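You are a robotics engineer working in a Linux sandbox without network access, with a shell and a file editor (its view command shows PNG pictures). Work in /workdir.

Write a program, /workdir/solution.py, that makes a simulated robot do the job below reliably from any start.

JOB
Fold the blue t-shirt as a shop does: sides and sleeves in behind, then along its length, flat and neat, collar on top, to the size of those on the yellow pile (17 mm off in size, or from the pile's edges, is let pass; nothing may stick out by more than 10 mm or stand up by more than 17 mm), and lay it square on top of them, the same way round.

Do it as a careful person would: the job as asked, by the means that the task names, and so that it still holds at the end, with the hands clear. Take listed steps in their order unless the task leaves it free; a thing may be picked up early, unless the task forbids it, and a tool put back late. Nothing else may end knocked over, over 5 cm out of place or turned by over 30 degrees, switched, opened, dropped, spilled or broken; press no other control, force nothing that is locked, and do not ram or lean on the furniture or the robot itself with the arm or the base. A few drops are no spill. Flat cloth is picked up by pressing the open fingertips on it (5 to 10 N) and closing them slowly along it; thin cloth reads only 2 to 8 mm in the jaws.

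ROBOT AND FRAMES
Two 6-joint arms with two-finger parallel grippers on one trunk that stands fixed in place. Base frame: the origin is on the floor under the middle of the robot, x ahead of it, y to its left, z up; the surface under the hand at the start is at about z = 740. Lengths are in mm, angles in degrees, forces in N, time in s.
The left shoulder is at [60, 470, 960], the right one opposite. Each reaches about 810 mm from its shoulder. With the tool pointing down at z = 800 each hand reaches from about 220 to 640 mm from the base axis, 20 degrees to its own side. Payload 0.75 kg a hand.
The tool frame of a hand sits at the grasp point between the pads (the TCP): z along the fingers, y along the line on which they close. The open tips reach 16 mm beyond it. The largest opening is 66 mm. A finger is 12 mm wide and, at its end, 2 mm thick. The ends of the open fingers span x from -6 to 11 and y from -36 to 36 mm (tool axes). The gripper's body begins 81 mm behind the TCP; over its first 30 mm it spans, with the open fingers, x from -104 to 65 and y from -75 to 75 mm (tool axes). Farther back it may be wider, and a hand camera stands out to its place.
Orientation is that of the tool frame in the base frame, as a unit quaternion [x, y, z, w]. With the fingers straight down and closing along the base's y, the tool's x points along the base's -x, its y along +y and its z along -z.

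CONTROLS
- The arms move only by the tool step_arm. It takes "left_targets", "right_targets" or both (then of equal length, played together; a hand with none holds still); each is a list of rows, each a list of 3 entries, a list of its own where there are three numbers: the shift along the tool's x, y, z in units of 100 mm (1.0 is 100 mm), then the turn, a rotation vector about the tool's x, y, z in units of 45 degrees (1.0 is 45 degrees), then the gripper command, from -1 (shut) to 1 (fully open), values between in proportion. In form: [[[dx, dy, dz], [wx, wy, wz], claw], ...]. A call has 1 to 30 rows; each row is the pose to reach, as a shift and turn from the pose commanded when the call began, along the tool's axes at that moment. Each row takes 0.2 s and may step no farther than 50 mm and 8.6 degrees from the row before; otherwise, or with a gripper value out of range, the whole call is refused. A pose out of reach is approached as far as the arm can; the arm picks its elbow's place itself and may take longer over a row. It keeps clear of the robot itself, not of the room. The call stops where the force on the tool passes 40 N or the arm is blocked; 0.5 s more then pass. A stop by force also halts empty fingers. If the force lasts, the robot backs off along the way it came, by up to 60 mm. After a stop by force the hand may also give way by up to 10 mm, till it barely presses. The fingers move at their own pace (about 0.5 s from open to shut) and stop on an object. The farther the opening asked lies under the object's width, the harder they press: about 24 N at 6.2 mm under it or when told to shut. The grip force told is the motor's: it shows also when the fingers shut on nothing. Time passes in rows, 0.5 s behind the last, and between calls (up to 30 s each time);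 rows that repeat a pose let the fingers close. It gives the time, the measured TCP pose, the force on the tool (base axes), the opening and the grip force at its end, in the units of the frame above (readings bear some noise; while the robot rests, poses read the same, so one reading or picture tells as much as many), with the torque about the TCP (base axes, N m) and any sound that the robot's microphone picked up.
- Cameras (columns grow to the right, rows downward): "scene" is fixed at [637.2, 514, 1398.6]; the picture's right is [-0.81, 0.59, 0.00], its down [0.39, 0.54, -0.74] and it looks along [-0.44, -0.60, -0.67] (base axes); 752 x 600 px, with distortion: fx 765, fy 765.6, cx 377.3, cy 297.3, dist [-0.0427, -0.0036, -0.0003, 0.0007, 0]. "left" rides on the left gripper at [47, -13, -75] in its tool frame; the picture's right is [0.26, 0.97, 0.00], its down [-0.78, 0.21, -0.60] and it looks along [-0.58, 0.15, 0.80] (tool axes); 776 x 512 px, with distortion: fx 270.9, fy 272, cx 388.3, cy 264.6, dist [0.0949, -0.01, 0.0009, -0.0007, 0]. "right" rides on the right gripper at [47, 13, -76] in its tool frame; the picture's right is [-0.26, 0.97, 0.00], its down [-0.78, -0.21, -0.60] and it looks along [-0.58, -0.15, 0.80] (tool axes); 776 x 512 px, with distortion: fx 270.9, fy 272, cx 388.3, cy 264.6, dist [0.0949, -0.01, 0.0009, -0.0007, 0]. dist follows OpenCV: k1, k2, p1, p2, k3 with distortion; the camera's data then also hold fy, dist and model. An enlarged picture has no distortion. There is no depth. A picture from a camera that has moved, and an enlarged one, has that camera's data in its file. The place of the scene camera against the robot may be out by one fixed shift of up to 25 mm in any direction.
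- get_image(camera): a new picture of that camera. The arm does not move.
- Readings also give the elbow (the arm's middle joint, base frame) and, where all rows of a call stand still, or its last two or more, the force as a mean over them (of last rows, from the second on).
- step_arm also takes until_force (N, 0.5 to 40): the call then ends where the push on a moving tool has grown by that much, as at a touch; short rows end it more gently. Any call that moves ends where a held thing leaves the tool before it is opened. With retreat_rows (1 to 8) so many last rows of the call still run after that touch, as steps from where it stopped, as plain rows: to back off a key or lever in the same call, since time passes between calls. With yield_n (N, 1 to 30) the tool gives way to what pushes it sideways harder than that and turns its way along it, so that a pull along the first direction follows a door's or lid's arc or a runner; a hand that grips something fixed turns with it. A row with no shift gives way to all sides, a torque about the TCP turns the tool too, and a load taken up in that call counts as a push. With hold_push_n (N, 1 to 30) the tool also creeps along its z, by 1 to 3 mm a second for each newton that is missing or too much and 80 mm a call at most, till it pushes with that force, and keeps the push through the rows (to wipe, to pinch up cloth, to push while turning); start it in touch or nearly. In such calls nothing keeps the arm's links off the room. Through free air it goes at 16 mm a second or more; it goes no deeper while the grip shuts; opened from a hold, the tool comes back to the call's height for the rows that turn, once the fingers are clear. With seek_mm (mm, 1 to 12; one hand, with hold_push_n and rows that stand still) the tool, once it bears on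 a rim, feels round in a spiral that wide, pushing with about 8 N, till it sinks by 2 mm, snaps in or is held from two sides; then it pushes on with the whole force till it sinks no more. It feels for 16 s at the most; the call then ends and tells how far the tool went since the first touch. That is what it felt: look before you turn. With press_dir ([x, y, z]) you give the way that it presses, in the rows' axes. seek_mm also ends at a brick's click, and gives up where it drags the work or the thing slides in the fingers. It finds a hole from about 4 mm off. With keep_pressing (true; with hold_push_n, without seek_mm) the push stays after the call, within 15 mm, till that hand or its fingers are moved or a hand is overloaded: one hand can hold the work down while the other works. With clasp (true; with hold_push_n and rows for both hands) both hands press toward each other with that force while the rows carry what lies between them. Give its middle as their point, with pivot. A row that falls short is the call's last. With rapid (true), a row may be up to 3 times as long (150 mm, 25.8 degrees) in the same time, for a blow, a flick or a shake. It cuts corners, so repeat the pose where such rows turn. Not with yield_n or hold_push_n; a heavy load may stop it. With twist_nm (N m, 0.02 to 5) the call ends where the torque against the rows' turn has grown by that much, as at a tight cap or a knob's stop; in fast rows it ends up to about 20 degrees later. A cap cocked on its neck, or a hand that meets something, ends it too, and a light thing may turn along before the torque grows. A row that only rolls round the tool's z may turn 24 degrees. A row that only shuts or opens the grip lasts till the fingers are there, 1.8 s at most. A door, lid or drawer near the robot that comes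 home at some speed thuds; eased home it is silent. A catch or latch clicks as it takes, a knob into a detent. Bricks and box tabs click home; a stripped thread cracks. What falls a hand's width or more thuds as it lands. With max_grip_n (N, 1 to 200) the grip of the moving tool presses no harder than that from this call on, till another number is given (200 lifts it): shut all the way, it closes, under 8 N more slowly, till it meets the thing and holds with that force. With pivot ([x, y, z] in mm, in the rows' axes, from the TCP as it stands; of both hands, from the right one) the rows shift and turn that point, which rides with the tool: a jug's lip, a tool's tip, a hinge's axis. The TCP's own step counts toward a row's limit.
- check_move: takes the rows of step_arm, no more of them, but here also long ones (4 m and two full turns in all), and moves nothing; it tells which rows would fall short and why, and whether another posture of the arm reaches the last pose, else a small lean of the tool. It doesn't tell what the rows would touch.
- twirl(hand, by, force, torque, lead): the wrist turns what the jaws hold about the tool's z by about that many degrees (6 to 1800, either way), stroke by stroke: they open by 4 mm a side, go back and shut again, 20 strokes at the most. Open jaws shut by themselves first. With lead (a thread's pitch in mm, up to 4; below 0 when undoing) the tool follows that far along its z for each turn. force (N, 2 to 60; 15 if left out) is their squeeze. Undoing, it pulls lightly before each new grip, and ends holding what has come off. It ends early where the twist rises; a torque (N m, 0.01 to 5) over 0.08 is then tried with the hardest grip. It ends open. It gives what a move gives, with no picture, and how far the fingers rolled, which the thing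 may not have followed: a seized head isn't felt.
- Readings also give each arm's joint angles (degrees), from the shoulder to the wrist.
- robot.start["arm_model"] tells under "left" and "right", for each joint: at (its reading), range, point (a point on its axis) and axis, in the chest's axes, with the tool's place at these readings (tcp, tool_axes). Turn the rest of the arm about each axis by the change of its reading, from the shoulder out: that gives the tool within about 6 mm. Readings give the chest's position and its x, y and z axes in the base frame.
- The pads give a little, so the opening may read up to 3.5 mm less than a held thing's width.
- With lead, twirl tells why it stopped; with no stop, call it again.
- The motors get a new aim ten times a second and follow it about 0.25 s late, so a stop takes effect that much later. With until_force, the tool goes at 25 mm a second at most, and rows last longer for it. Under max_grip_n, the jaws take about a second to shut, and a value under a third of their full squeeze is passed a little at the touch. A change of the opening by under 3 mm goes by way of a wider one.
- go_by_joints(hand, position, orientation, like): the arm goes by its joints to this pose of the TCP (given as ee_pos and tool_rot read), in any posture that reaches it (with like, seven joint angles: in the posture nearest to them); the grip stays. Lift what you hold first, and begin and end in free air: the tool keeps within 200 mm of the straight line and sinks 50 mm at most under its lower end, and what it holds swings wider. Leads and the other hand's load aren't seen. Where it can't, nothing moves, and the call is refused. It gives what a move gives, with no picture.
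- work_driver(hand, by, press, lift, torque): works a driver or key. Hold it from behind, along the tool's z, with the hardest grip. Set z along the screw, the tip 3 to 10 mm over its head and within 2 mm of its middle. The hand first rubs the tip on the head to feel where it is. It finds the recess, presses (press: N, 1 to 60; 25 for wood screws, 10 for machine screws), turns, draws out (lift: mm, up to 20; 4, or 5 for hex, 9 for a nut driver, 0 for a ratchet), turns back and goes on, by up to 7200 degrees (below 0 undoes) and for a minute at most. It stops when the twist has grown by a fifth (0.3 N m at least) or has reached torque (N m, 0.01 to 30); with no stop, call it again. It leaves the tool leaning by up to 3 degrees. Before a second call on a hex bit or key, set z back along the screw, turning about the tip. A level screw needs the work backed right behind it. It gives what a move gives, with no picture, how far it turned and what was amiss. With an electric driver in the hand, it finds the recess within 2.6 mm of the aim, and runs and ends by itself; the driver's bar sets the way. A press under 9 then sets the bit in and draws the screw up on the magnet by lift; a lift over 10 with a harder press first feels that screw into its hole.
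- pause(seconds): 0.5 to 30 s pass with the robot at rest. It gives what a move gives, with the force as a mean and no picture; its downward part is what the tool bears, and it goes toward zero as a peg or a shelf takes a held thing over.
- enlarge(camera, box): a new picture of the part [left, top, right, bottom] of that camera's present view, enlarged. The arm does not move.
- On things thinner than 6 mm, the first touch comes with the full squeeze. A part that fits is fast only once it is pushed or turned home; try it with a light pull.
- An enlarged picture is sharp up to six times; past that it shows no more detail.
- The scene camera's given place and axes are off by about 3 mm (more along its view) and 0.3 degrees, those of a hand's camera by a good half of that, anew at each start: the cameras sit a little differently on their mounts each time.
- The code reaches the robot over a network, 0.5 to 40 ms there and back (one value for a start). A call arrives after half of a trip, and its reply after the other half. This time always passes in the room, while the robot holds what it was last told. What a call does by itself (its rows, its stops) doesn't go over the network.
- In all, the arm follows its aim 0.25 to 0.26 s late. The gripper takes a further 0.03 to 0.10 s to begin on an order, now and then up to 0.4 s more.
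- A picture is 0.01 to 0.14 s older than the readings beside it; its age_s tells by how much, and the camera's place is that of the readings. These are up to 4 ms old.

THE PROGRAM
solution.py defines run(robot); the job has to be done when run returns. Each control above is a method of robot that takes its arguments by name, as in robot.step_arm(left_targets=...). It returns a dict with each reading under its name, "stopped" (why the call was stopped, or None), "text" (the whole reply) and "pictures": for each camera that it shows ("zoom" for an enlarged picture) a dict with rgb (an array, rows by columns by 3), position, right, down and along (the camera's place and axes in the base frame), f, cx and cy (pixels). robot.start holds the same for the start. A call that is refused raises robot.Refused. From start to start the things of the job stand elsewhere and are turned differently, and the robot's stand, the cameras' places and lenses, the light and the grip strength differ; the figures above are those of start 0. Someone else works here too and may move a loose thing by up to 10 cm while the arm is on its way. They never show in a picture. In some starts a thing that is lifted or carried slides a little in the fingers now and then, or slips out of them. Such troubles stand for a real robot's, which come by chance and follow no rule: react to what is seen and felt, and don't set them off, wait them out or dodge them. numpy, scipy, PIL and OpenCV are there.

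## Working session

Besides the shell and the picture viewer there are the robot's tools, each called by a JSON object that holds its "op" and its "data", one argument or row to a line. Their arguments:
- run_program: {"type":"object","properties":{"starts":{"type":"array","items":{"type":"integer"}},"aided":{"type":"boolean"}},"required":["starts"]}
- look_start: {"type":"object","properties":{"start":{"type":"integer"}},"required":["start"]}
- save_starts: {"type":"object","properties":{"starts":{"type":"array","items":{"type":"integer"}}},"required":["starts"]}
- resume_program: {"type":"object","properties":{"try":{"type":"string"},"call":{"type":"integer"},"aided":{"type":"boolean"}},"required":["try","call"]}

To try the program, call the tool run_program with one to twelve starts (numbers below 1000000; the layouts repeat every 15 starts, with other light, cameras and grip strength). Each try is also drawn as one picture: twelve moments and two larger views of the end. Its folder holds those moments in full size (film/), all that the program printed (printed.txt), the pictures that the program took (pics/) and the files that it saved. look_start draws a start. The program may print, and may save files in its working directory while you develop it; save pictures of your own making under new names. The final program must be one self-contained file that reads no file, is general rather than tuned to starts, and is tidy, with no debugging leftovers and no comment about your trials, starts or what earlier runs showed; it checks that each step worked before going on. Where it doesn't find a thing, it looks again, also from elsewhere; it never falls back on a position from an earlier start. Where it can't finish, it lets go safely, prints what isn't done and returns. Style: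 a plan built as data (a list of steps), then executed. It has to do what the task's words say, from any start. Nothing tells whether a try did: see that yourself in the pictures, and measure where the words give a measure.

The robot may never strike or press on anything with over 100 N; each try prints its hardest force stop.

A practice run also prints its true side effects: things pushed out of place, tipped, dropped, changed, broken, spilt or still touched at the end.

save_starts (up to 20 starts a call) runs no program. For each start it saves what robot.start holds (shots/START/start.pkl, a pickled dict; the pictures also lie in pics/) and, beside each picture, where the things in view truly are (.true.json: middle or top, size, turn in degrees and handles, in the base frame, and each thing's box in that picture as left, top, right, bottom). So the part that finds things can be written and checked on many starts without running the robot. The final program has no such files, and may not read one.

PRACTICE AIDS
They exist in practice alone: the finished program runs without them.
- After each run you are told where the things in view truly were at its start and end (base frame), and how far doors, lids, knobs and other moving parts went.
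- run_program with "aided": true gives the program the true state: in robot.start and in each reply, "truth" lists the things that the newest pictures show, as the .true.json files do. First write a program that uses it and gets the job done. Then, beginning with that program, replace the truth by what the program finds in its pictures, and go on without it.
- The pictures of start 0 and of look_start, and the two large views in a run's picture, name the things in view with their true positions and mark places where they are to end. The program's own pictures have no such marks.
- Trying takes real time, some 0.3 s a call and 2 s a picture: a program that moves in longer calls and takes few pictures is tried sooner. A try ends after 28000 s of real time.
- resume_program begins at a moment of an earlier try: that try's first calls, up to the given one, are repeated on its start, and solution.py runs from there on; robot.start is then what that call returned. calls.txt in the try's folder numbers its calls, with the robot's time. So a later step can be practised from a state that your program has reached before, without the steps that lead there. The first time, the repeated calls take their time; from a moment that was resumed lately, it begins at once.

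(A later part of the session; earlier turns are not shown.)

View /workdir/view/all_left.png

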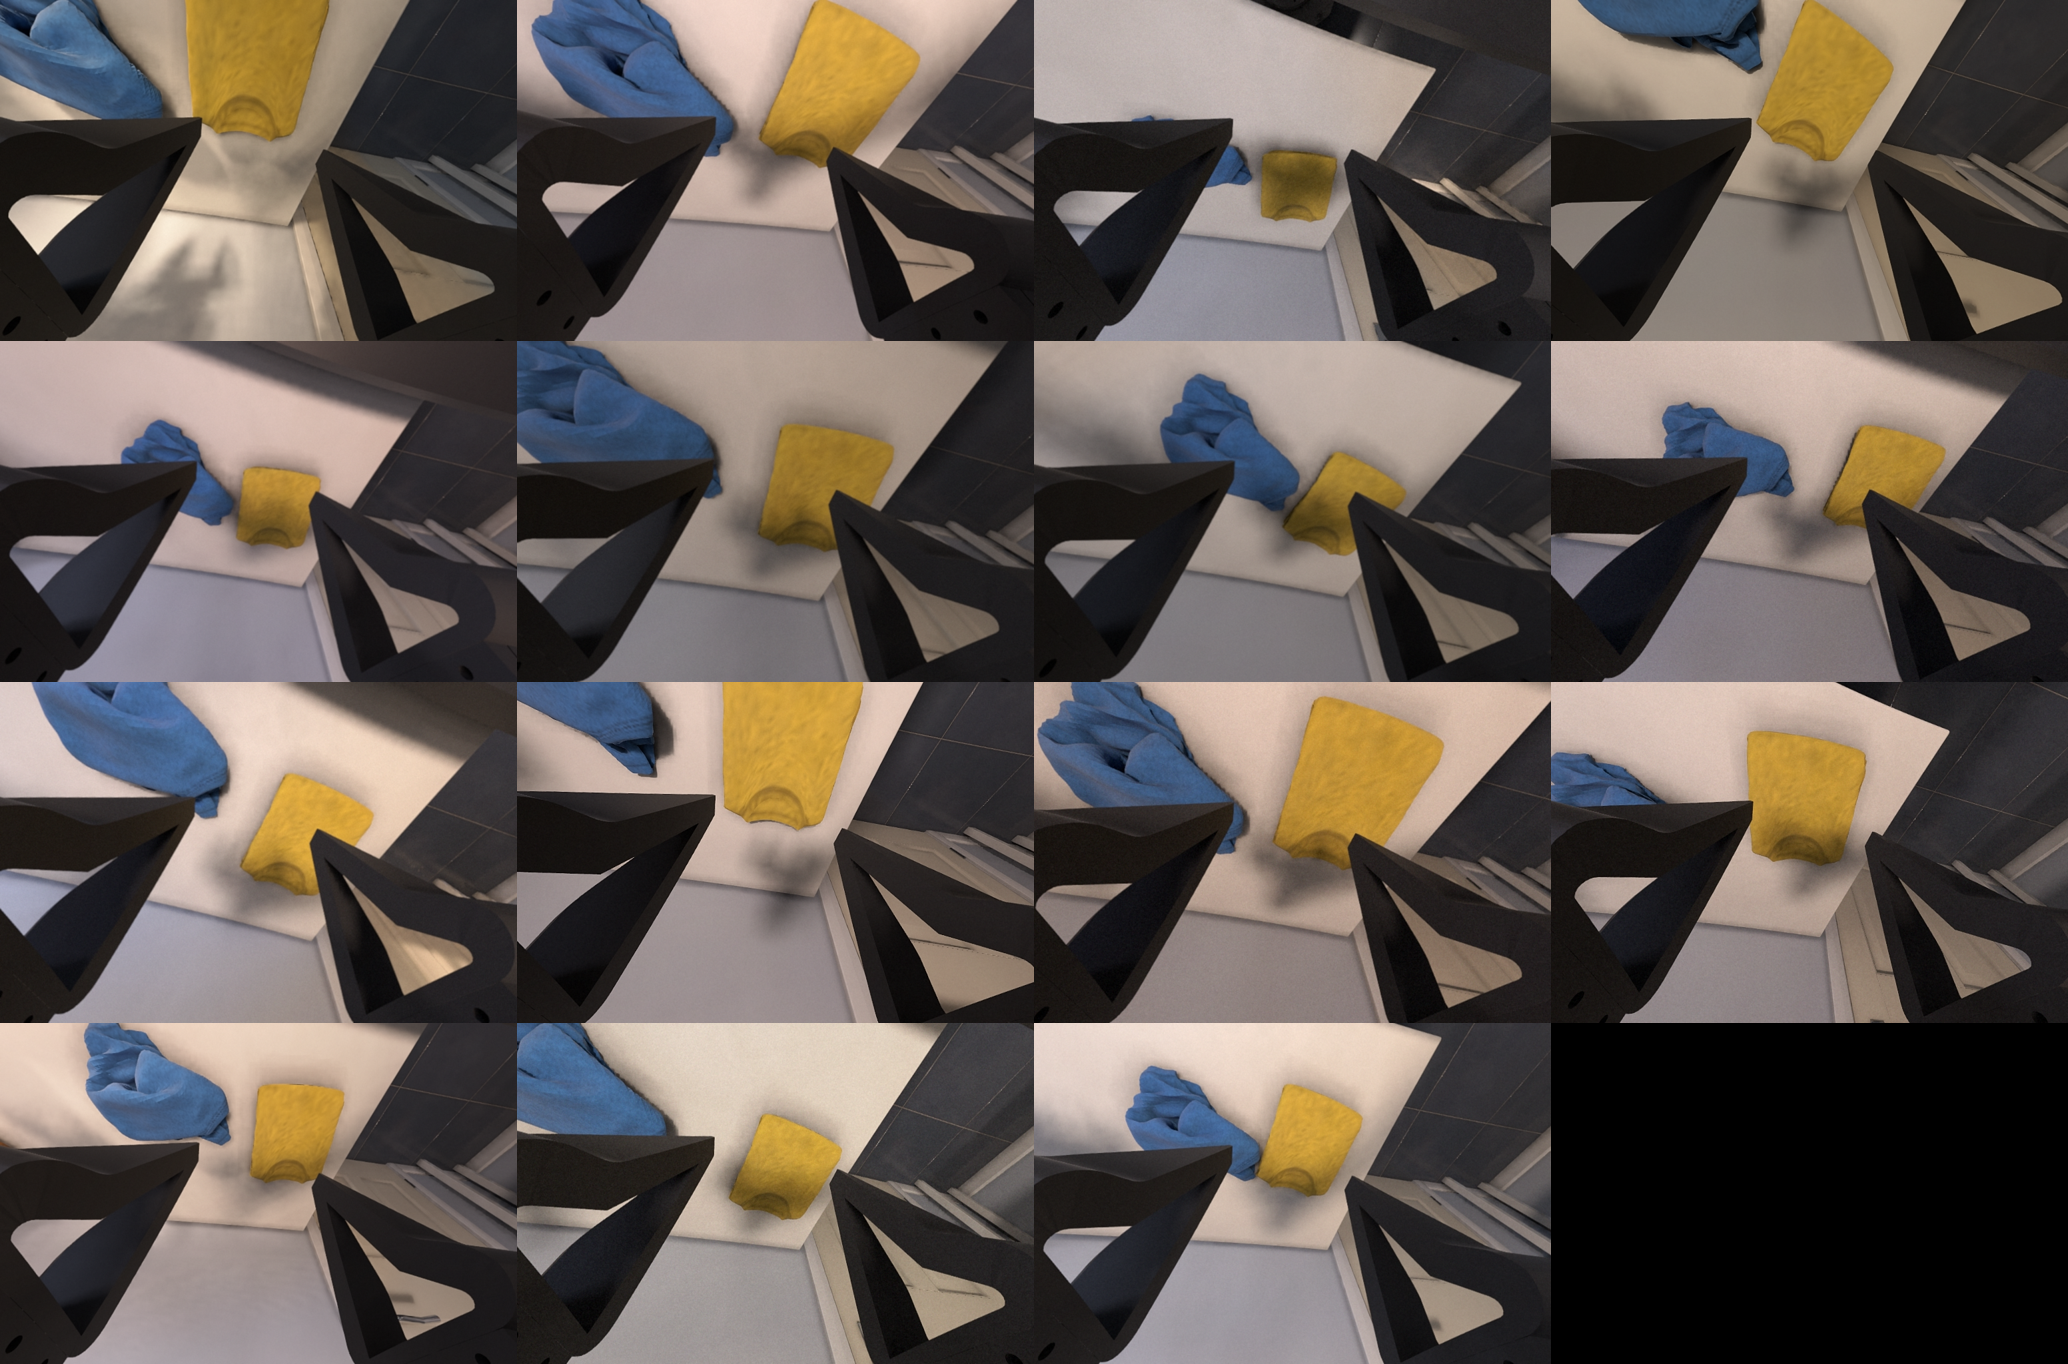

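```bash
which gcc g++ cc clang rustc go tcc as ld ffmpeg; python3 --version; python3 -c "
import pkgutil
print(sorted(m.name for m in pkgutil.iter_modules() if 'site-packages' in str(m.module_finder) or 'dist-packages' in str(m.module_finder)))"; lscpu | head -20; df -h /workdir
```

```text
Python 3.13.15
['OpenGL', 'PIL', 'absl', 'etils', 'fsspec', 'glfw', 'importlib_resources', 'mujoco', 'numpy', 'scipy', 'typing_extensions', 'zipp']
Filesystem      Size  Used Avail Use% Mounted on
/dev/vda        252G  1.4G   80G   2% /which: no gcc in (/usr/local/sbin:/usr/local/bin:/usr/sbin:/usr/bin:/sbin:/bin)
which: no g++ in (/usr/local/sbin:/usr/local/bin:/usr/sbin:/usr/bin:/sbin:/bin)
which: no cc in (/usr/local/sbin:/usr/local/bin:/usr/sbin:/usr/bin:/sbin:/bin)
which: no clang in (/usr/local/sbin:/usr/local/bin:/usr/sbin:/usr/bin:/sbin:/bin)
which: no rustc in (/usr/local/sbin:/usr/local/bin:/usr/sbin:/usr/bin:/sbin:/bin)
which: no go in (/usr/local/sbin:/usr/local/bin:/usr/sbin:/usr/bin:/sbin:/bin)
which: no tcc in (/usr/local/sbin:/usr/local/bin:/usr/sbin:/usr/bin:/sbin:/bin)
which: no as in (/usr/local/sbin:/usr/local/bin:/usr/sbin:/usr/bin:/sbin:/bin)
which: no ld in (/usr/local/sbin:/usr/local/bin:/usr/sbin:/usr/bin:/sbin:/bin)
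which: no ffmpeg in (/usr/local/sbin:/usr/local/bin:/usr/sbin:/usr/bin:/sbin:/bin)
bash: lscpu: command not found
```

{"op": "look_start", "data": {
  "start": 11
}}

```text
time: 0.0
left_ee_pos: [343.4, 82.0, 998.6]
left_tool_rot: [0.002, 1.0, 0.009, -0.008]
left_ft_force: [0.6, -0.4, -0.5]
left_ft_torque: [-0.01, 0.02, 0.0]
left_width: 65.9
left_grip_force: 0.0
left_joint angles: [53.8, 26.0, 0.0, 64.9, 0.1, 90.4, 53.5]
left_elbow: [169.0, 320.8, 1203.0]
right_ee_pos: [453.2, -305.7, 1006.8]
right_tool_rot: [-0.002, 1.0, -0.004, -0.009]
right_ft_force: [0.1, 0.5, 0.2]
right_ft_torque: [0.02, -0.01, 0.04]
right_width: 65.9
right_grip_force: 0.1
right_joint angles: [22.7, 14.3, 0.0, 81.3, 0.0, 85.5, 22.4]
right_elbow: [182.1, -419.1, 1236.1]
chest position: [0.0, 0.1, 960.0]
chest axes: [[1.0, 0.0, 0.0], [0.0, 1.0, 0.0], [0.0, 0.0, 1.0]]
pictures: runs/002_start11/pics/000_scene.png, runs/002_start11/pics/000_right.png, runs/002_start11/pics/000_left.png
```

View /workdir/runs/002_start11/pics/000_right.png

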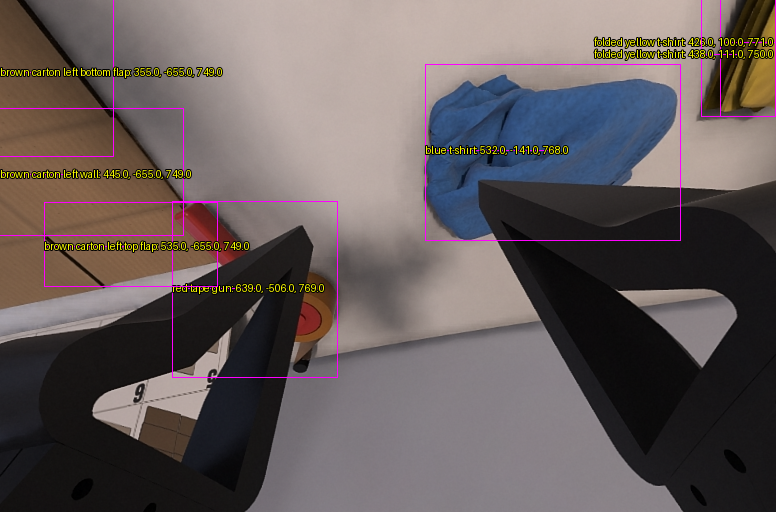

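```bash
mkdir -p /workdir/dev && cd /workdir && cat > solution.py <<'EOF'
import numpy as np, time, pickle
from scipy.spatial.transform import Rotation as Rot, Slerp

DOWN = np.array([[-1.,0,0],[0,1,0],[0,0,-1]])
def tool(yaw=0, pitch=0):
    return Rot.from_euler('ZY',[yaw,-pitch],degrees=True).as_matrix() @ DOWN

class A:
    def __init__(s, robot):
        s.r=robot; st=robot.start; s.last=st
        s.cmd={h:(np.array(st[h+'_ee_pos']), Rot.from_quat(st[h+'_tool_rot']).as_matrix()) for h in ('left','right')}
        s.g={'left':1.,'right':1.}
    def move(s,h,p,R=None,g=None,step=45,n=None,**kw):
        p0,R0=s.cmd[h]; p=np.array(p,float); R=R0 if R is None else R
        g0=s.g[h]; g=g0 if g is None else g
        rv=Rot.from_matrix(R0.T@R).as_rotvec(degrees=True)
        n=n or max(1,int(np.ceil(max(np.linalg.norm(p-p0)/step,np.linalg.norm(rv)/8))))
        rows=[[list(R0.T@(p-p0)*(i/n)/100),list(rv*(i/n)/45),g0+(g-g0)*i/n] for i in range(1,n+1)]
        t=time.time()
        o=s.r.step_arm(**{h+'_targets':rows},**kw); s.last=o
        s.cmd[h]=(p,R); s.g[h]=g
        print('>>> move',h,p,n,kw,'real %.1f'%(time.time()-t),'pics',list(o.get('pictures',{})))
        print(o['text'])
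        return o
def run(robot):
    a=A(robot)
    print([x for x in dir(robot) if not x.startswith('__')])
    print(robot.start.keys())
    a.move('left',[330,330,1150],tool(0,0))
    a.move('right',[330,-50,1150],tool(0,0))
    t=time.time(); o=robot.get_image(camera='right'); print(o['text'], o.keys(), time.time()-t)
    o=robot.get_image(camera='left')
    o=robot.get_image(camera='scene')
    print(robot.check_move(left_targets=[[[0,0,0],[0,0,0],1],[[-5,0,0],[0,0,0],1]])['text'])
    a.move('right',[330,-300,1100],tool(0,0))
    a.move('left',[450,110,900],tool(0,0))
    robot.get_image(camera='left')
    a.move('left',[450,110,790],tool(0,0))
    a.move('left',[450,110,770],tool(0,0))
    a.move('left',[450,110,770],g=-1,n=5)
    a.move('left',[350,60,1250],tool(0,45))
    o=robot.get_image(camera='scene')
    a.move('right',[300,-300,1000],tool(80,30))
    o=robot.get_image(camera='right')
    t=time.time();o=robot.pause(seconds=3); print(o['text'],time.time()-t)
    o=robot.get_image(camera='right')
EOF
```

```text
(no output)
```

{"op": "run_program", "data": {
  "starts": [0],
  "aided": true
}}

```text
start 0: the program ran to its end; ended at 21 s after 18 calls; force stops 0; side effects: boat tee is still touched; picture: runs/003_start0/film.png
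truly, at the start (base frame, mm): blue t-shirt middle [482.0, 110.0, 768.0], its own corners (two of the hem, then the upper outer ends) [[515.0, 40.0, 742.0], [441.0, 100.0, 741.0], [560.0, 149.0, 741.0], [531.0, 112.0, 776.0]], the middle of its top edge [524.0, 123.0, 769.0], 22% lying open; folded yellow t-shirt middle [415.0, 335.0, 771.0], turned -86.0 degrees; folded yellow t-shirt middle [428.0, 342.0, 750.0], turned -89.0 degrees; red tape gun middle [589.0, -256.0, 769.0], turned 10.0 degrees; brown carton left bottom flap middle [305.0, -405.0, 749.0], turned to 0.0 degrees (shut 90.0, open 0.0); brown carton left wall middle [395.0, -405.0, 749.0], turned to 2.0 degrees (shut 90.0, open 0.0); brown carton left top flap middle [485.0, -405.0, 749.0], turned to 0.0 degrees (shut 90.0, open 0.0)
truly, at the end (base frame, mm): blue t-shirt middle [393.0, 59.0, 1166.0], its own corners (two of the hem, then the upper outer ends) [[419.0, -34.0, 1073.0], [399.0, 56.0, 983.0], [474.0, 62.0, 1085.0], [447.0, 65.0, 1212.0]], the middle of its top edge [422.0, 52.0, 1209.0], 13% lying open; brown carton left bottom flap middle [305.0, -405.0, 749.0], turned to 0.0 degrees (shut 90.0, open 0.0); brown carton left wall middle [395.0, -405.0, 749.0], turned to 2.0 degrees (shut 90.0, open 0.0); brown carton front bottom flap middle [301.0, -440.0, 742.0], turned to 0.0 degrees (shut 90.0, open 0.0); brown carton middle [395.0, -440.0, 742.0], turned -90.0 degrees; brown carton left top flap middle [485.0, -405.0, 749.0], turned to 0.0 degrees (shut 90.0, open 0.0); brown carton front top flap middle [489.0, -440.0, 742.0], turned to 0.0 degrees (shut 90.0, open 0.0); brown carton back bottom flap middle [301.0, -610.0, 752.0], turned to 0.0 degrees (shut 90.0, open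 0.0); red tape gun middle [589.0, -256.0, 769.0], turned 10.0 degrees; brown carton back wall middle [395.0, -610.0, 752.0], turned to 178.0 degrees (shut 90.0, open 0.0); brown carton back top flap middle [489.0, -610.0, 752.0], turned to 0.0 degrees (shut 90.0, open 0.0)
truly, parts that move: brown carton left bottom flap turns from 90 (shut) to 0 (open) degrees: 0 at the start, 0 to 0 on the way, 0 at the end; brown carton left wall turns from 90 (shut) to 0 (open) degrees: 2 at the start, 2 to 2 on the way, 2 at the end; brown carton left top flap turns from 90 (shut) to 0 (open) degrees: 0 at the start, 0 to 0 on the way, 0 at the end; brown carton front bottom flap turns from 90 (shut) to 0 (open) degrees: 0 at the start, 0 to 0 on the way, 0 at the end; brown carton front top flap turns from 90 (shut) to 0 (open) degrees: 0 at the start, 0 to 0 on the way, 0 at the end; brown carton back bottom flap turns from 90 (shut) to 0 (open) degrees: 0 at the start, 0 to 0 on the way, 0 at the end; brown carton back wall turns from 90 (shut) to 0 (open) degrees: 178 at the start, 178 to 178 on the way, 178 at the end; brown carton back top flap turns from 90 (shut) to 0 (open) degrees: 0 at the start, 0 to 0 on the way, 0 at the end
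1250.] 11 {} real 23.5 pics []
time: 14.6
left_ee_pos: [349.8, 59.6, 1233.8]
left_tool_rot: [0.002, 0.927, 0.005, 0.376]
left_ft_force: [-1.2, 5.9, -4.4]
left_ft_torque: [-0.02, 0.03, -0.05]
left_width: 10.3
left_grip_force: 24.3
left_joint angles: [69.9, 32.4, 0.0, 16.9, -43.5, 107.0, 47.4]
left_elbow: [132.1, 272.0, 1181.0]
left hand out of reach, approached as far as the arm can: row 11 (row 11: the arm is stretched; short by 12.0 mm and 1.0 degrees)
right_ee_pos: [334.1, -305.1, 1052.1]
right_tool_rot: [-0.001, 1.0, 0.001, -0.005]
right_ft_force: [1.9, 1.9, 1.6]
right_ft_torque: [-0.04, 0.01, -0.05]
right_width: 66.0
right_grip_force: 0.1
right_joint angles: [30.8, -7.1, 0.0, 99.6, 0.4, 88.0, 30.6]
right_elbow: [78.9, -459.1, 1265.3]
left joints allow a turn about the tool's z of: [220.0, -130.0]
chest position: [0.0, 0.0, 960.0]
chest axes: [[1.0, 0.0, 0.0], [0.0, 1.0, 0.0], [0.0, 0.0, 1.0]]
>>> move right [ 300. -300. 1000.] 11 {} real 15.5 pics []
time: 17.3
left_ee_pos: [349.7, 59.8, 1234.4]
left_tool_rot: [0.001, 0.926, 0.005, 0.377]
left_ft_force: [-1.7, 4.3, -3.8]
left_ft_torque: [-0.09, -0.01, -0.02]
left_width: 10.3
left_grip_force: 24.3
left_joint angles: [70.0, 32.8, 0.0, 16.0, -43.6, 107.3, 47.2]
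left_elbow: [132.9, 270.1, 1180.0]
right_ee_pos: [304.4, -305.0, 959.0]
right_tool_rot: [-0.621, 0.738, 0.169, 0.202]
right_ft_force: [1.4, 2.3, 2.3]
right_ft_torque: [-0.03, 0.06, 0.03]
right_width: 66.0
right_grip_force: 0.0
right_joint angles: [16.0, -17.4, 0.0, 133.8, 34.1, 54.5, -82.1]
right_elbow: [28.0, -478.9, 1263.8]
right joints allow a turn about the tool's z of: [250.0, -90.0]
chest position: [0.0, 0.0, 960.0]
chest axes: [[1.0, 0.0, 0.0], [0.0, 1.0, 0.0], [0.0, 0.0, 1.0]]
time: 20.9
left_ee_pos: [349.6, 59.7, 1234.6]
left_tool_rot: [0.002, 0.926, 0.004, 0.377]
left_ft_force: [-1.5, 3.0, -3.3]
left_mean force: [-1.2, 3.72, -2.8]
left_ft_torque: [-0.08, 0.01, -0.02]
left_width: 10.3
left_grip_force: 24.4
left_joint angles: [70.0, 32.8, 0.0, 15.9, -43.6, 107.3, 47.1]
left_elbow: [132.9, 270.1, 1180.0]
right_ee_pos: [303.6, -304.9, 958.2]
right_tool_rot: [-0.621, 0.738, 0.17, 0.201]
right_ft_force: [0.3, 0.4, 2.4]
right_mean force: [0.36, 0.86, 2.23]
right_ft_torque: [0.0, 0.09, -0.03]
right_width: 66.0
right_grip_force: 0.0
right_joint angles: [16.0, -17.4, 0.0, 133.9, 34.2, 54.4, -82.3]
right_elbow: [28.0, -478.9, 1263.8]
chest position: [0.0, 0.0, 960.0]
chest axes: [[1.0, 0.0, 0.0], [0.0, 1.0, 0.0], [0.0, 0.0, 1.0]] 19.080536365509033
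```

```bash
cd /workdir/runs/003_start0; ls . pics film; cat calls.txt; grep -vE "chest|torque|elbow" printed.txt | cut -c1-260 | head -150
```

```text
.:
calls.txt
film
film.png
pics
printed.txt
solution.py

film:
00_0s.png
01_3s.png
02_3s.png
03_8s.png
04_8s.png
05_15s.png
06_15s.png
07_15s.png
08_15s.png
09_21s.png
10_21s.png
11_21s.png

pics:
000_left.json
000_left.png
000_right.json
000_right.png
000_scene.json
000_scene.png
003_right.json
003_right.png
004_left.json
004_left.png
005_scene.json
005_scene.png
009_left.json
009_left.png
016_scene.json
016_scene.png
018_right.json
018_right.png
021_right.json
021_right.png
1 1.4 s step_arm
2 2.6 s step_arm
3 2.6 s get_image
4 2.6 s get_image
5 2.6 s get_image
6 2.6 s check_move
7 4.6 s step_arm
8 6.7 s step_arm
9 6.7 s get_image
10 7.8 s step_arm
11 8.5 s step_arm
12 11.7 s step_arm
13 14.6 s step_arm
14 14.6 s get_image
15 17.3 s step_arm
16 17.3 s get_image
17 20.9 s pause
18 20.9 s get_image
['Refused', '_answer', '_n', 'start']
>>> move left [ 330.  330. 1150.] 4 {} real 1.1 pics []
time: 1.4
left_ee_pos: [328.2, 330.4, 1142.8]
left_tool_rot: [0.001, 1.0, 0.005, -0.006]
left_ft_force: [-0.1, 0.8, -2.5]
left_width: 66.0
left_grip_force: 0.0
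left_joint angles: [27.6, -8.2, 0.0, 83.3, -0.2, 105.9, 27.5]
right_ee_pos: [345.5, -66.8, 988.4]
right_tool_rot: [-0.004, 1.0, -0.009, -0.007]
right_ft_force: [-0.2, -0.3, -0.6]
right_width: 66.0
right_grip_force: 0.1
right_joint angles: [54.7, 29.3, 0.0, 61.5, 0.1, 90.6, 54.2]
left joints allow a turn about the tool's z of: [200.0, -140.0]
>>> move right [ 330.  -50. 1150.] 4 {} real 0.9 pics []
time: 2.6
left_ee_pos: [327.8, 330.4, 1144.8]
left_tool_rot: [-0.001, 1.0, 0.006, -0.006]
left_ft_force: [0.9, 0.6, -3.0]
left_width: 66.0
left_grip_force: 0.1
left_joint angles: [27.7, -8.2, 0.0, 83.0, -0.2, 106.2, 27.7]
right_ee_pos: [336.5, -56.9, 1104.0]
right_tool_rot: [-0.002, 1.0, -0.003, -0.002]
right_ft_force: [-2.1, -3.9, -1.7]
right_width: 66.0
right_grip_force: 0.1
right_joint angles: [56.2, 42.1, 0.0, 15.5, 0.1, 122.9, 56.0]
right hand out of reach, approached as far as the arm can: row 3 (row 3: the arm is stretched; short by 7.0 mm and 0.0 degrees)
right joints allow a turn about the tool's z of: [110.0, -230.0]
taken dict_keys(['stopped', 'text', 'taken', 'truth', 'pictures']) 1.0082292556762695
left hand would fall short: row 2 (row 2: joint 5 at its end (1 is at the shoulder); short by 330.0 mm and 0.0 degrees; no clear posture reaches the last pose from here)
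>>> move right [ 330. -300. 1100.] 6 {} real 1.7 pics []
time: 4.6
left_ee_pos: [327.8, 330.3, 1145.2]
left_tool_rot: [0.0, 1.0, 0.005, -0.005]
left_ft_force: [1.2, -0.3, -1.6]
left_width: 66.0
left_grip_force: 0.0
left_joint angles: [27.7, -8.3, 0.0, 82.9, -0.2, 106.2, 27.7]
right_ee_pos: [335.5, -304.0, 1053.1]
right_tool_rot: [-0.001, 1.0, 0.001, -0.003]
right_ft_force: [3.8, 2.8, 2.0]
right_width: 66.0
right_grip_force: 0.1
right_joint angles: [30.9, -6.9, 0.0, 99.2, 0.3, 88.1, 30.8]
right joints allow a turn about the tool's z of: [140.0, -200.0]
>>> move left [450. 110. 900.] 8 {} real 1.7 pics []
time: 6.7
left_ee_pos: [448.3, 116.2, 897.3]
left_tool_rot: [0.0, 1.0, 0.009, -0.003]
left_ft_force: [-5.0, 4.4, -0.2]
left_width: 66.0
left_grip_force: 0.0
left_joint angles: [42.5, 38.8, 0.0, 62.6, -0.4, 79.5, 42.6]
right_ee_pos: [334.6, -304.4, 1052.3]
right_tool_rot: [-0.002, 1.0, 0.001, -0.004]
right_ft_force: [5.0, 3.3, 1.6]
right_width: 66.0
right_grip_force: 0.2
right_joint angles: [30.9, -7.0, 0.0, 99.5, 0.3, 88.0, 30.6]
left joints allow a turn about the tool's z of: [210.0, -130.0]
>>> move left [450. 110. 790.] 3 {} real 3.3 pics []
time: 7.8
left_ee_pos: [456.3, 108.9, 795.0]
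left_tool_rot: [0.001, 1.0, 0.002, 0.005]
left_ft_force: [0.6, -1.6, 1.2]
left_width: 66.0
left_grip_force: 0.1
left_joint angles: [42.5, 47.6, 0.0, 66.7, -0.5, 65.4, 42.6]
right_ee_pos: [334.5, -304.5, 1052.3]
right_tool_rot: [-0.002, 1.0, 0.001, -0.004]
right_ft_force: [3.6, 3.0, 1.5]
right_width: 66.0
right_grip_force: 0.0
right_joint angles: [30.8, -7.0, 0.0, 99.5, 0.4, 88.0, 30.6]
left joints allow a turn about the tool's z of: [210.0, -130.0]
>>> move left [450. 110. 770.] 1 {} real 6.3 pics []
time: 8.5
left_ee_pos: [456.3, 108.9, 775.8]
left_tool_rot: [0.001, 1.0, 0.0, 0.007]
left_ft_force: [1.1, -0.3, 4.2]
left_width: 66.0
left_grip_force: 0.1
left_joint angles: [42.5, 49.3, 0.0, 67.4, -0.6, 62.8, 42.6]
right_ee_pos: [334.5, -304.6, 1052.2]
right_tool_rot: [-0.002, 1.0, 0.001, -0.004]
right_ft_force: [2.5, 2.8, 1.2]
right_width: 66.0
right_grip_force: 0.0
right_joint angles: [30.8, -7.0, 0.0, 99.5, 0.4, 88.0, 30.6]
left joints allow a turn about the tool's z of: [210.0, -130.0]
>>> move left [450. 110. 770.] 5 {} real 29.3 pics []
time: 11.7
left_ee_pos: [455.3, 108.2, 774.2]
left_tool_rot: [0.002, 1.0, 0.0, 0.006]
left_ft_force: [0.6, -1.1, 5.6]
left_mean force: [0.05, -0.29, 4.02]
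left_width: 10.8
left_grip_force: 24.4
left_joint angles: [42.6, 49.5, 0.0, 67.4, -0.5, 62.7, 42.7]
right_ee_pos: [334.3, -304.8, 1052.1]
right_tool_rot: [-0.001, 1.0, 0.001, -0.005]
right_ft_force: [3.3, 2.5, 1.3]
right_mean force: [3.06, 2.5, 1.43]
right_width: 66.0
right_grip_force: 0.1
right_joint angles: [30.8, -7.1, 0.0, 99.6, 0.4, 88.0, 30.6]
left joints allow a turn about the tool's z of: [210.0, -130.0]
>>> move left [ 350.   60. 1250.] 11 {} real 23.5 pics []
time: 14.6
left_ee_pos: [349.8, 59.6, 1233.8]
left_tool_rot: [0.002, 0.927, 0.005, 0.376]
left_ft_force: [-1.2, 5.9, -4.4]
left_width: 10.3
left_grip_force: 24.3
left_joint angles: [69.9, 32.4, 0.0, 16.9, -43.5, 107.0, 47.4]
left hand out of reach, approached as far as the arm can: row 11 (row 11: the arm is stretched; short by 12.0 mm and 1.0 degrees)
right_ee_pos: [334.1, -305.1, 1052.1]
right_tool_rot: [-0.001, 1.0, 0.001, -0.005]
right_ft_force: [1.9, 1.9, 1.6]
right_width: 66.0
right_grip_force: 0.1
right_joint angles: [30.8, -7.1, 0.0, 99.6, 0.4, 88.0, 30.6]
left joints allow a turn about the tool's z of: [220.0, -130.0]
>>> move right [ 300. -300. 1000.] 11 {} real 15.5 pics []
time: 17.3
left_ee_pos: [349.7, 59.8, 1234.4]
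left_tool_rot: [0.001, 0.926, 0.005, 0.377]
left_ft_force: [-1.7, 4.3, -3.8]
left_width: 10.3
left_grip_force: 24.3
left_joint angles: [70.0, 32.8, 0.0, 16.0, -43.6, 107.3, 47.2]
right_ee_pos: [304.4, -305.0, 959.0]
right_tool_rot: [-0.621, 0.738, 0.169, 0.202]
right_ft_force: [1.4, 2.3, 2.3]
right_width: 66.0
right_grip_force: 0.0
right_joint angles: [16.0, -17.4, 0.0, 133.8, 34.1, 54.5, -82.1]
right joints allow a turn about the tool's z of: [250.0, -90.0]
time: 20.9
left_ee_pos: [349.6, 59.7, 1234.6]
left_tool_rot: [0.002, 0.926, 0.004, 0.377]
left_ft_force: [-1.5, 3.0, -3.3]
left_mean force: [-1.2, 3.72, -2.8]
left_width: 10.3
left_grip_force: 24.4
left_joint angles: [70.0, 32.8, 0.0, 15.9, -43.6, 107.3, 47.1]
```

View /workdir/runs/003_start0/film.png

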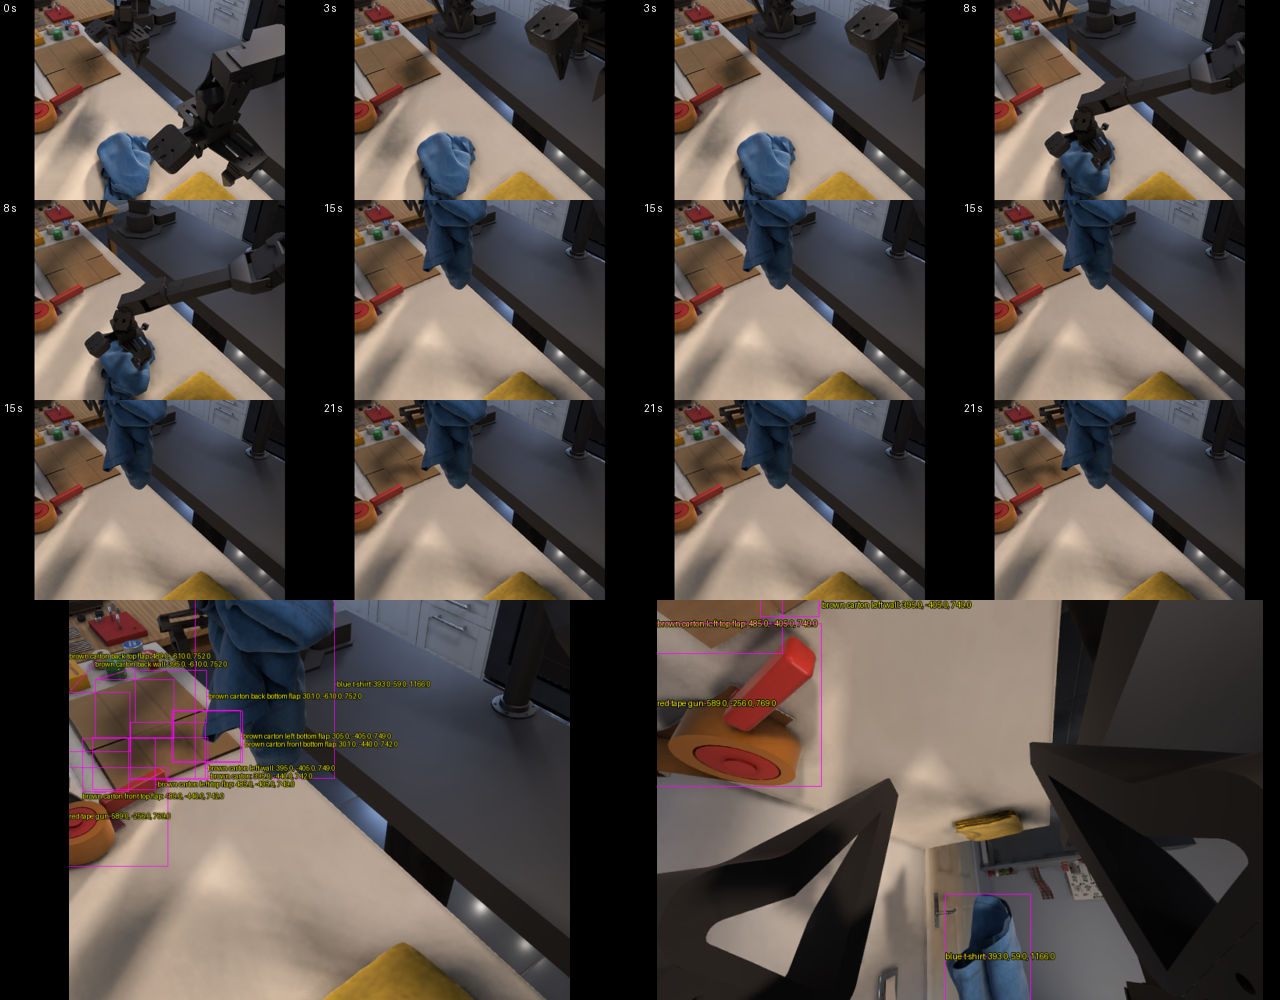

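```bash
cd /workdir; cat > dev/mont.py <<'EOF'
import sys
from PIL import Image, ImageDraw
import os
def mont(files,out,cols=2,scale=1.0,rot=False):
    ims=[]
    for f in files:
        im=Image.open(f).convert('RGB')
        if rot and 'scene' not in f and 'film' not in f: im=im.rotate(180)
        im=im.resize((int(im.width*scale),int(im.height*scale)),Image.LANCZOS)
        d=ImageDraw.Draw(im); t=os.path.basename(f); d.rectangle([0,0,7*len(t),12],fill=(0,0,0)); d.text((2,0),t,fill=(255,255,0))
        ims.append(im)
    w=max(i.width for i in ims);h=max(i.height for i in ims)
    M=Image.new('RGB',(w*cols,h*((len(ims)+cols-1)//cols)))
    for i,im in enumerate(ims): M.paste(im,((i%cols)*w,(i//cols)*h))
    M.save(out)
if __name__=='__main__':
    mont(sys.argv[4:],sys.argv[1],int(sys.argv[2]),float(sys.argv[3]),rot=os.environ.get('ROT')=='1')
EOF
P=runs/003_start0/pics; ROT=1 python3 dev/mont.py view/a.png 2 1 $P/003_right.png $P/004_left.png $P/009_left.png $P/021_right.png $P/005_scene.png $P/016_scene.png
```

```text
(no output)
```

View /workdir/view/a.png

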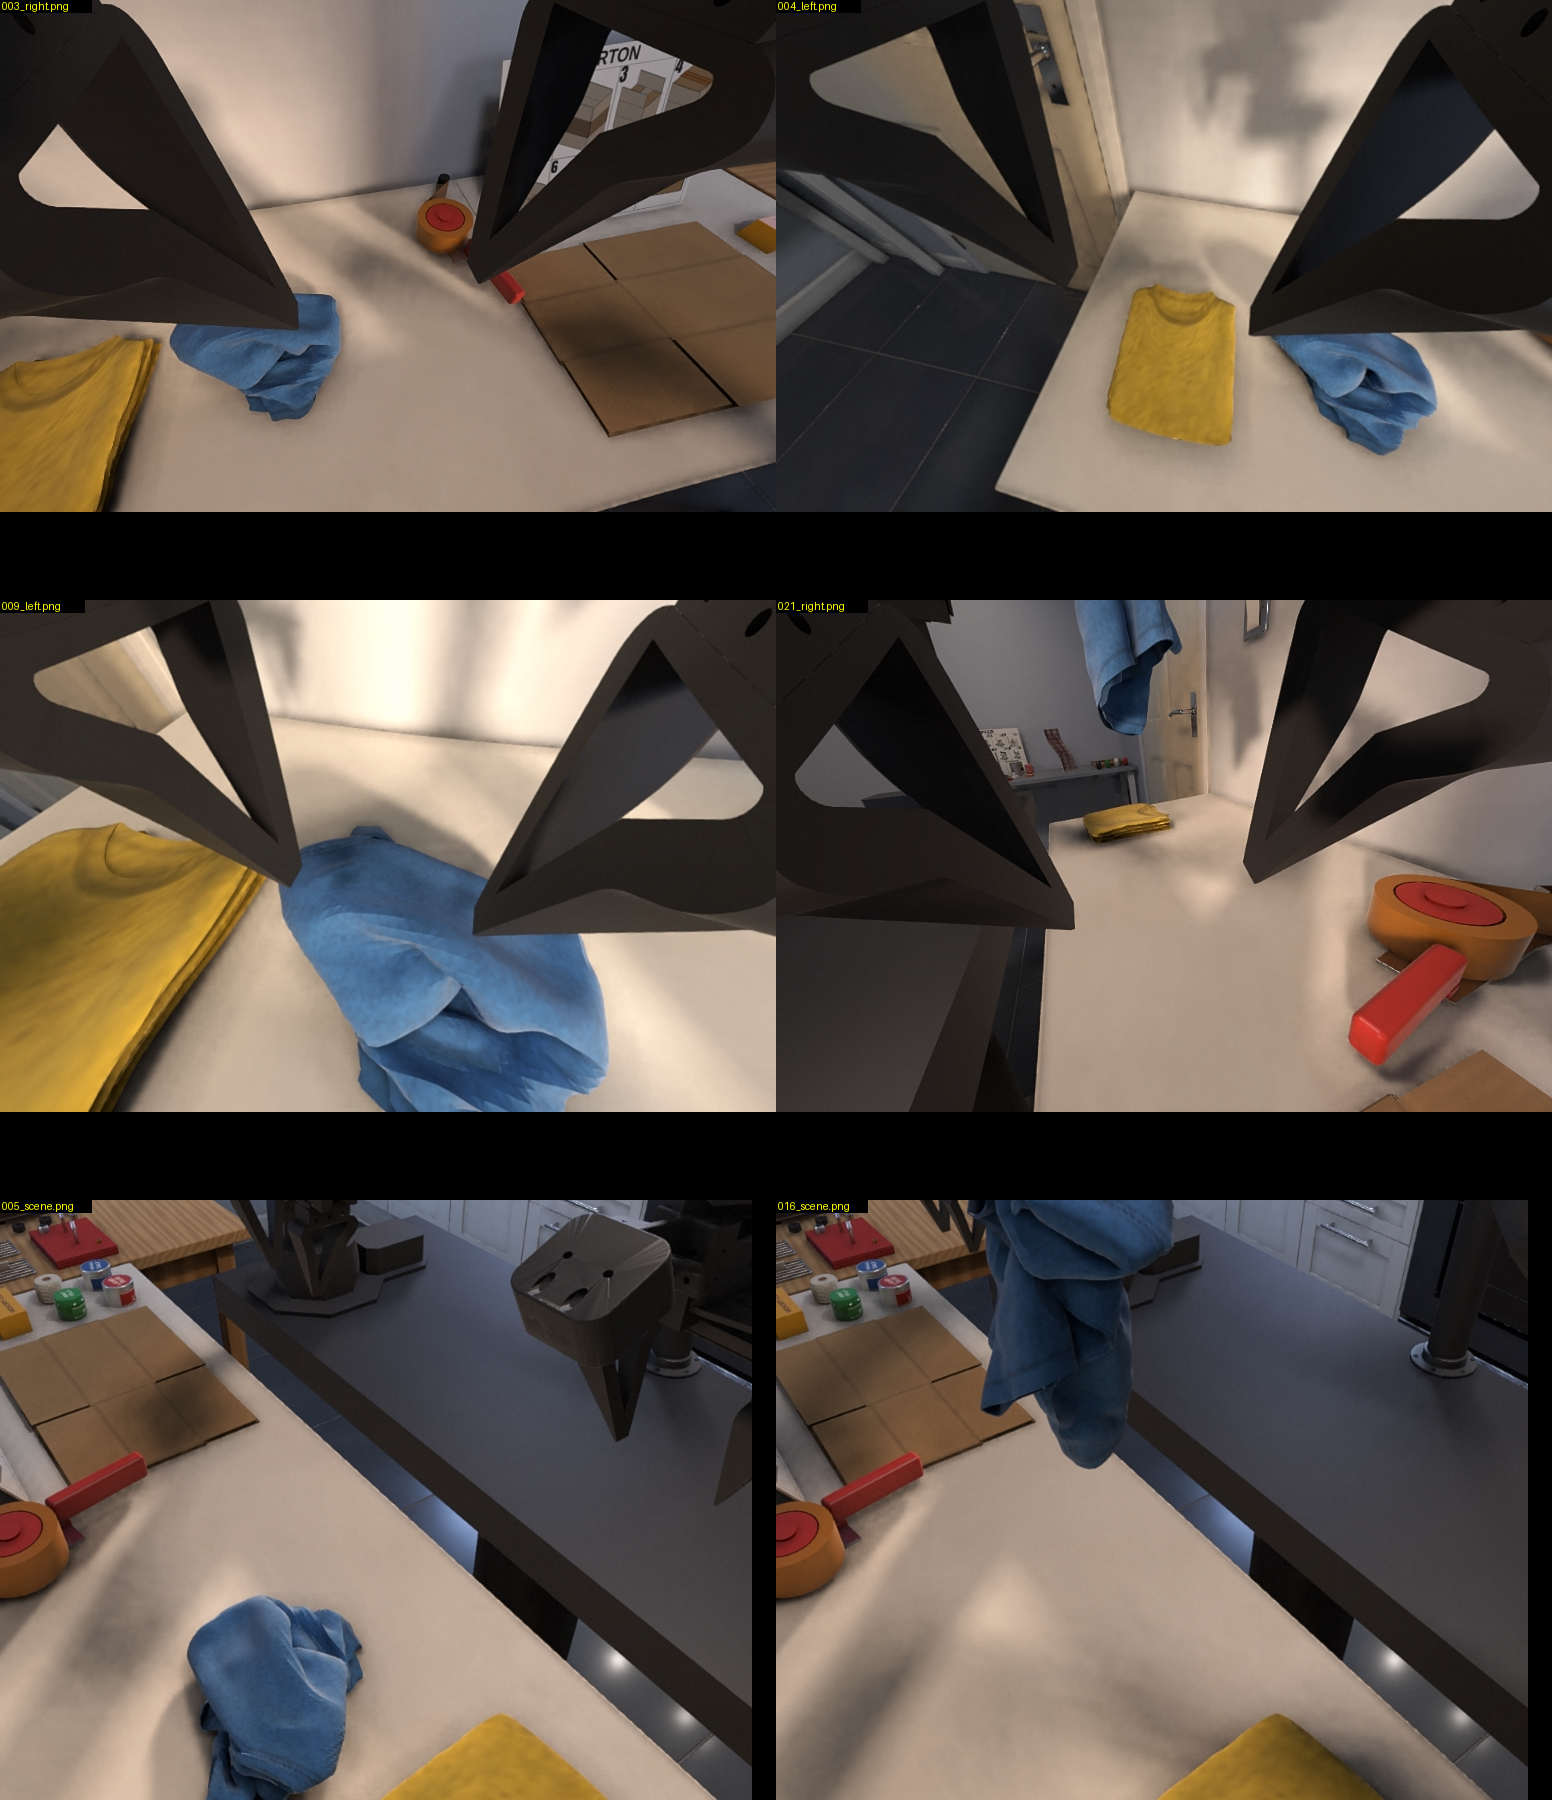

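```bash
cd /workdir; cat > dev/util.py <<'EOF'
import json, pickle, numpy as np, cv2
from PIL import Image
def load(path):
    d=json.load(open(path.replace('.png','.json')))
    for k in ('position','right','down','along','dist'):
        if k in d: d[k]=np.array(d[k],float)
    d['rgb']=np.array(Image.open(path).convert('RGB'))
    return d
def project(c,P):
    Q=(np.asarray(P,float)-c['position'])@np.array([c['right'],c['down'],c['along']]).T
    z=np.maximum(Q[...,2],1e-3); x=Q[...,0]/z; y=Q[...,1]/z
    k1,k2,p1,p2,k3=c.get('dist',[0]*5)
    r2=x*x+y*y; k=1+k1*r2+k2*r2**2+k3*r2**3
    u=(x*k+2*p1*x*y+p2*(r2+2*x*x))*c['f']+c['cx']; v=(y*k+p1*(r2+2*y*y)+2*p2*x*y)*c.get('fy',c['f'])+c['cy']
    bad=(Q[...,2]<1)|(r2>3.5)
    return np.stack([np.where(bad,-9999,u),np.where(bad,-9999,v)],-1)
def rays(c,uv):
    K=np.array([[c['f'],0,c['cx']],[0,c.get('fy',c['f']),c['cy']],[0,0,1]])
    n=cv2.undistortPointsIter(np.array(uv,float).reshape(-1,1,2),K,np.array(c.get('dist',[0]*5),float),None,None,(3,40,1e-8)).reshape(-1,2)
    d=n[:,:1]*c['right']+n[:,1:]*c['down']+c['along']
    return d/np.linalg.norm(d,axis=1,keepdims=True)
def onplane(c,uv,z):
    d=rays(c,uv); return c['position']+d*((z-c['position'][2])/d[:,2:])
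def ortho(c,z=740,xr=(100,850),yr=(-600,600),s=1.0,grid=True):
    xs=np.arange(xr[1],xr[0],-s); ys=np.arange(yr[1],yr[0],-s)
    P=np.stack(list(np.meshgrid(xs,ys,indexing='ij'))+[np.full((len(xs),len(ys)),z)],-1)
    uv=project(c,P).astype(np.float32)
    im=cv2.remap(c['rgb'],uv[...,0],uv[...,1],cv2.INTER_LINEAR)
    if grid:
        for x in range(-200,1200,100):
            r=int((xr[1]-x)/s)
            cv2.line(im,(0,r),(im.shape[1],r),(0,255,0),1) if grid==2 else cv2.line(im,(0,r),(10,r),(0,255,0),1)
            cv2.putText(im,str(x),(2,r-2),0,0.4,(0,255,0),1)
        for y in range(-900,900,100):
            q=int((yr[1]-y)/s)
            cv2.line(im,(q,0),(q,im.shape[0] if grid==2 else 10),(0,255,0),1); cv2.putText(im,str(y),(q+2,20),0,0.4,(0,255,0),1)
    return im
def save(im,f): Image.fromarray(im).save(f)
EOF
cd dev; python3 -c "
from util import *
P='../runs/003_start0/pics/'
ims=[ortho(load(P+f),s=1.3,grid=2,xr=(50,900)) for f in ['003_right.png','004_left.png','005_scene.png','000_left.png']]
save(np.vstack([np.hstack(ims[:2]),np.hstack(ims[2:])]),'../view/a.png')
"
```

```text
(no output)
```

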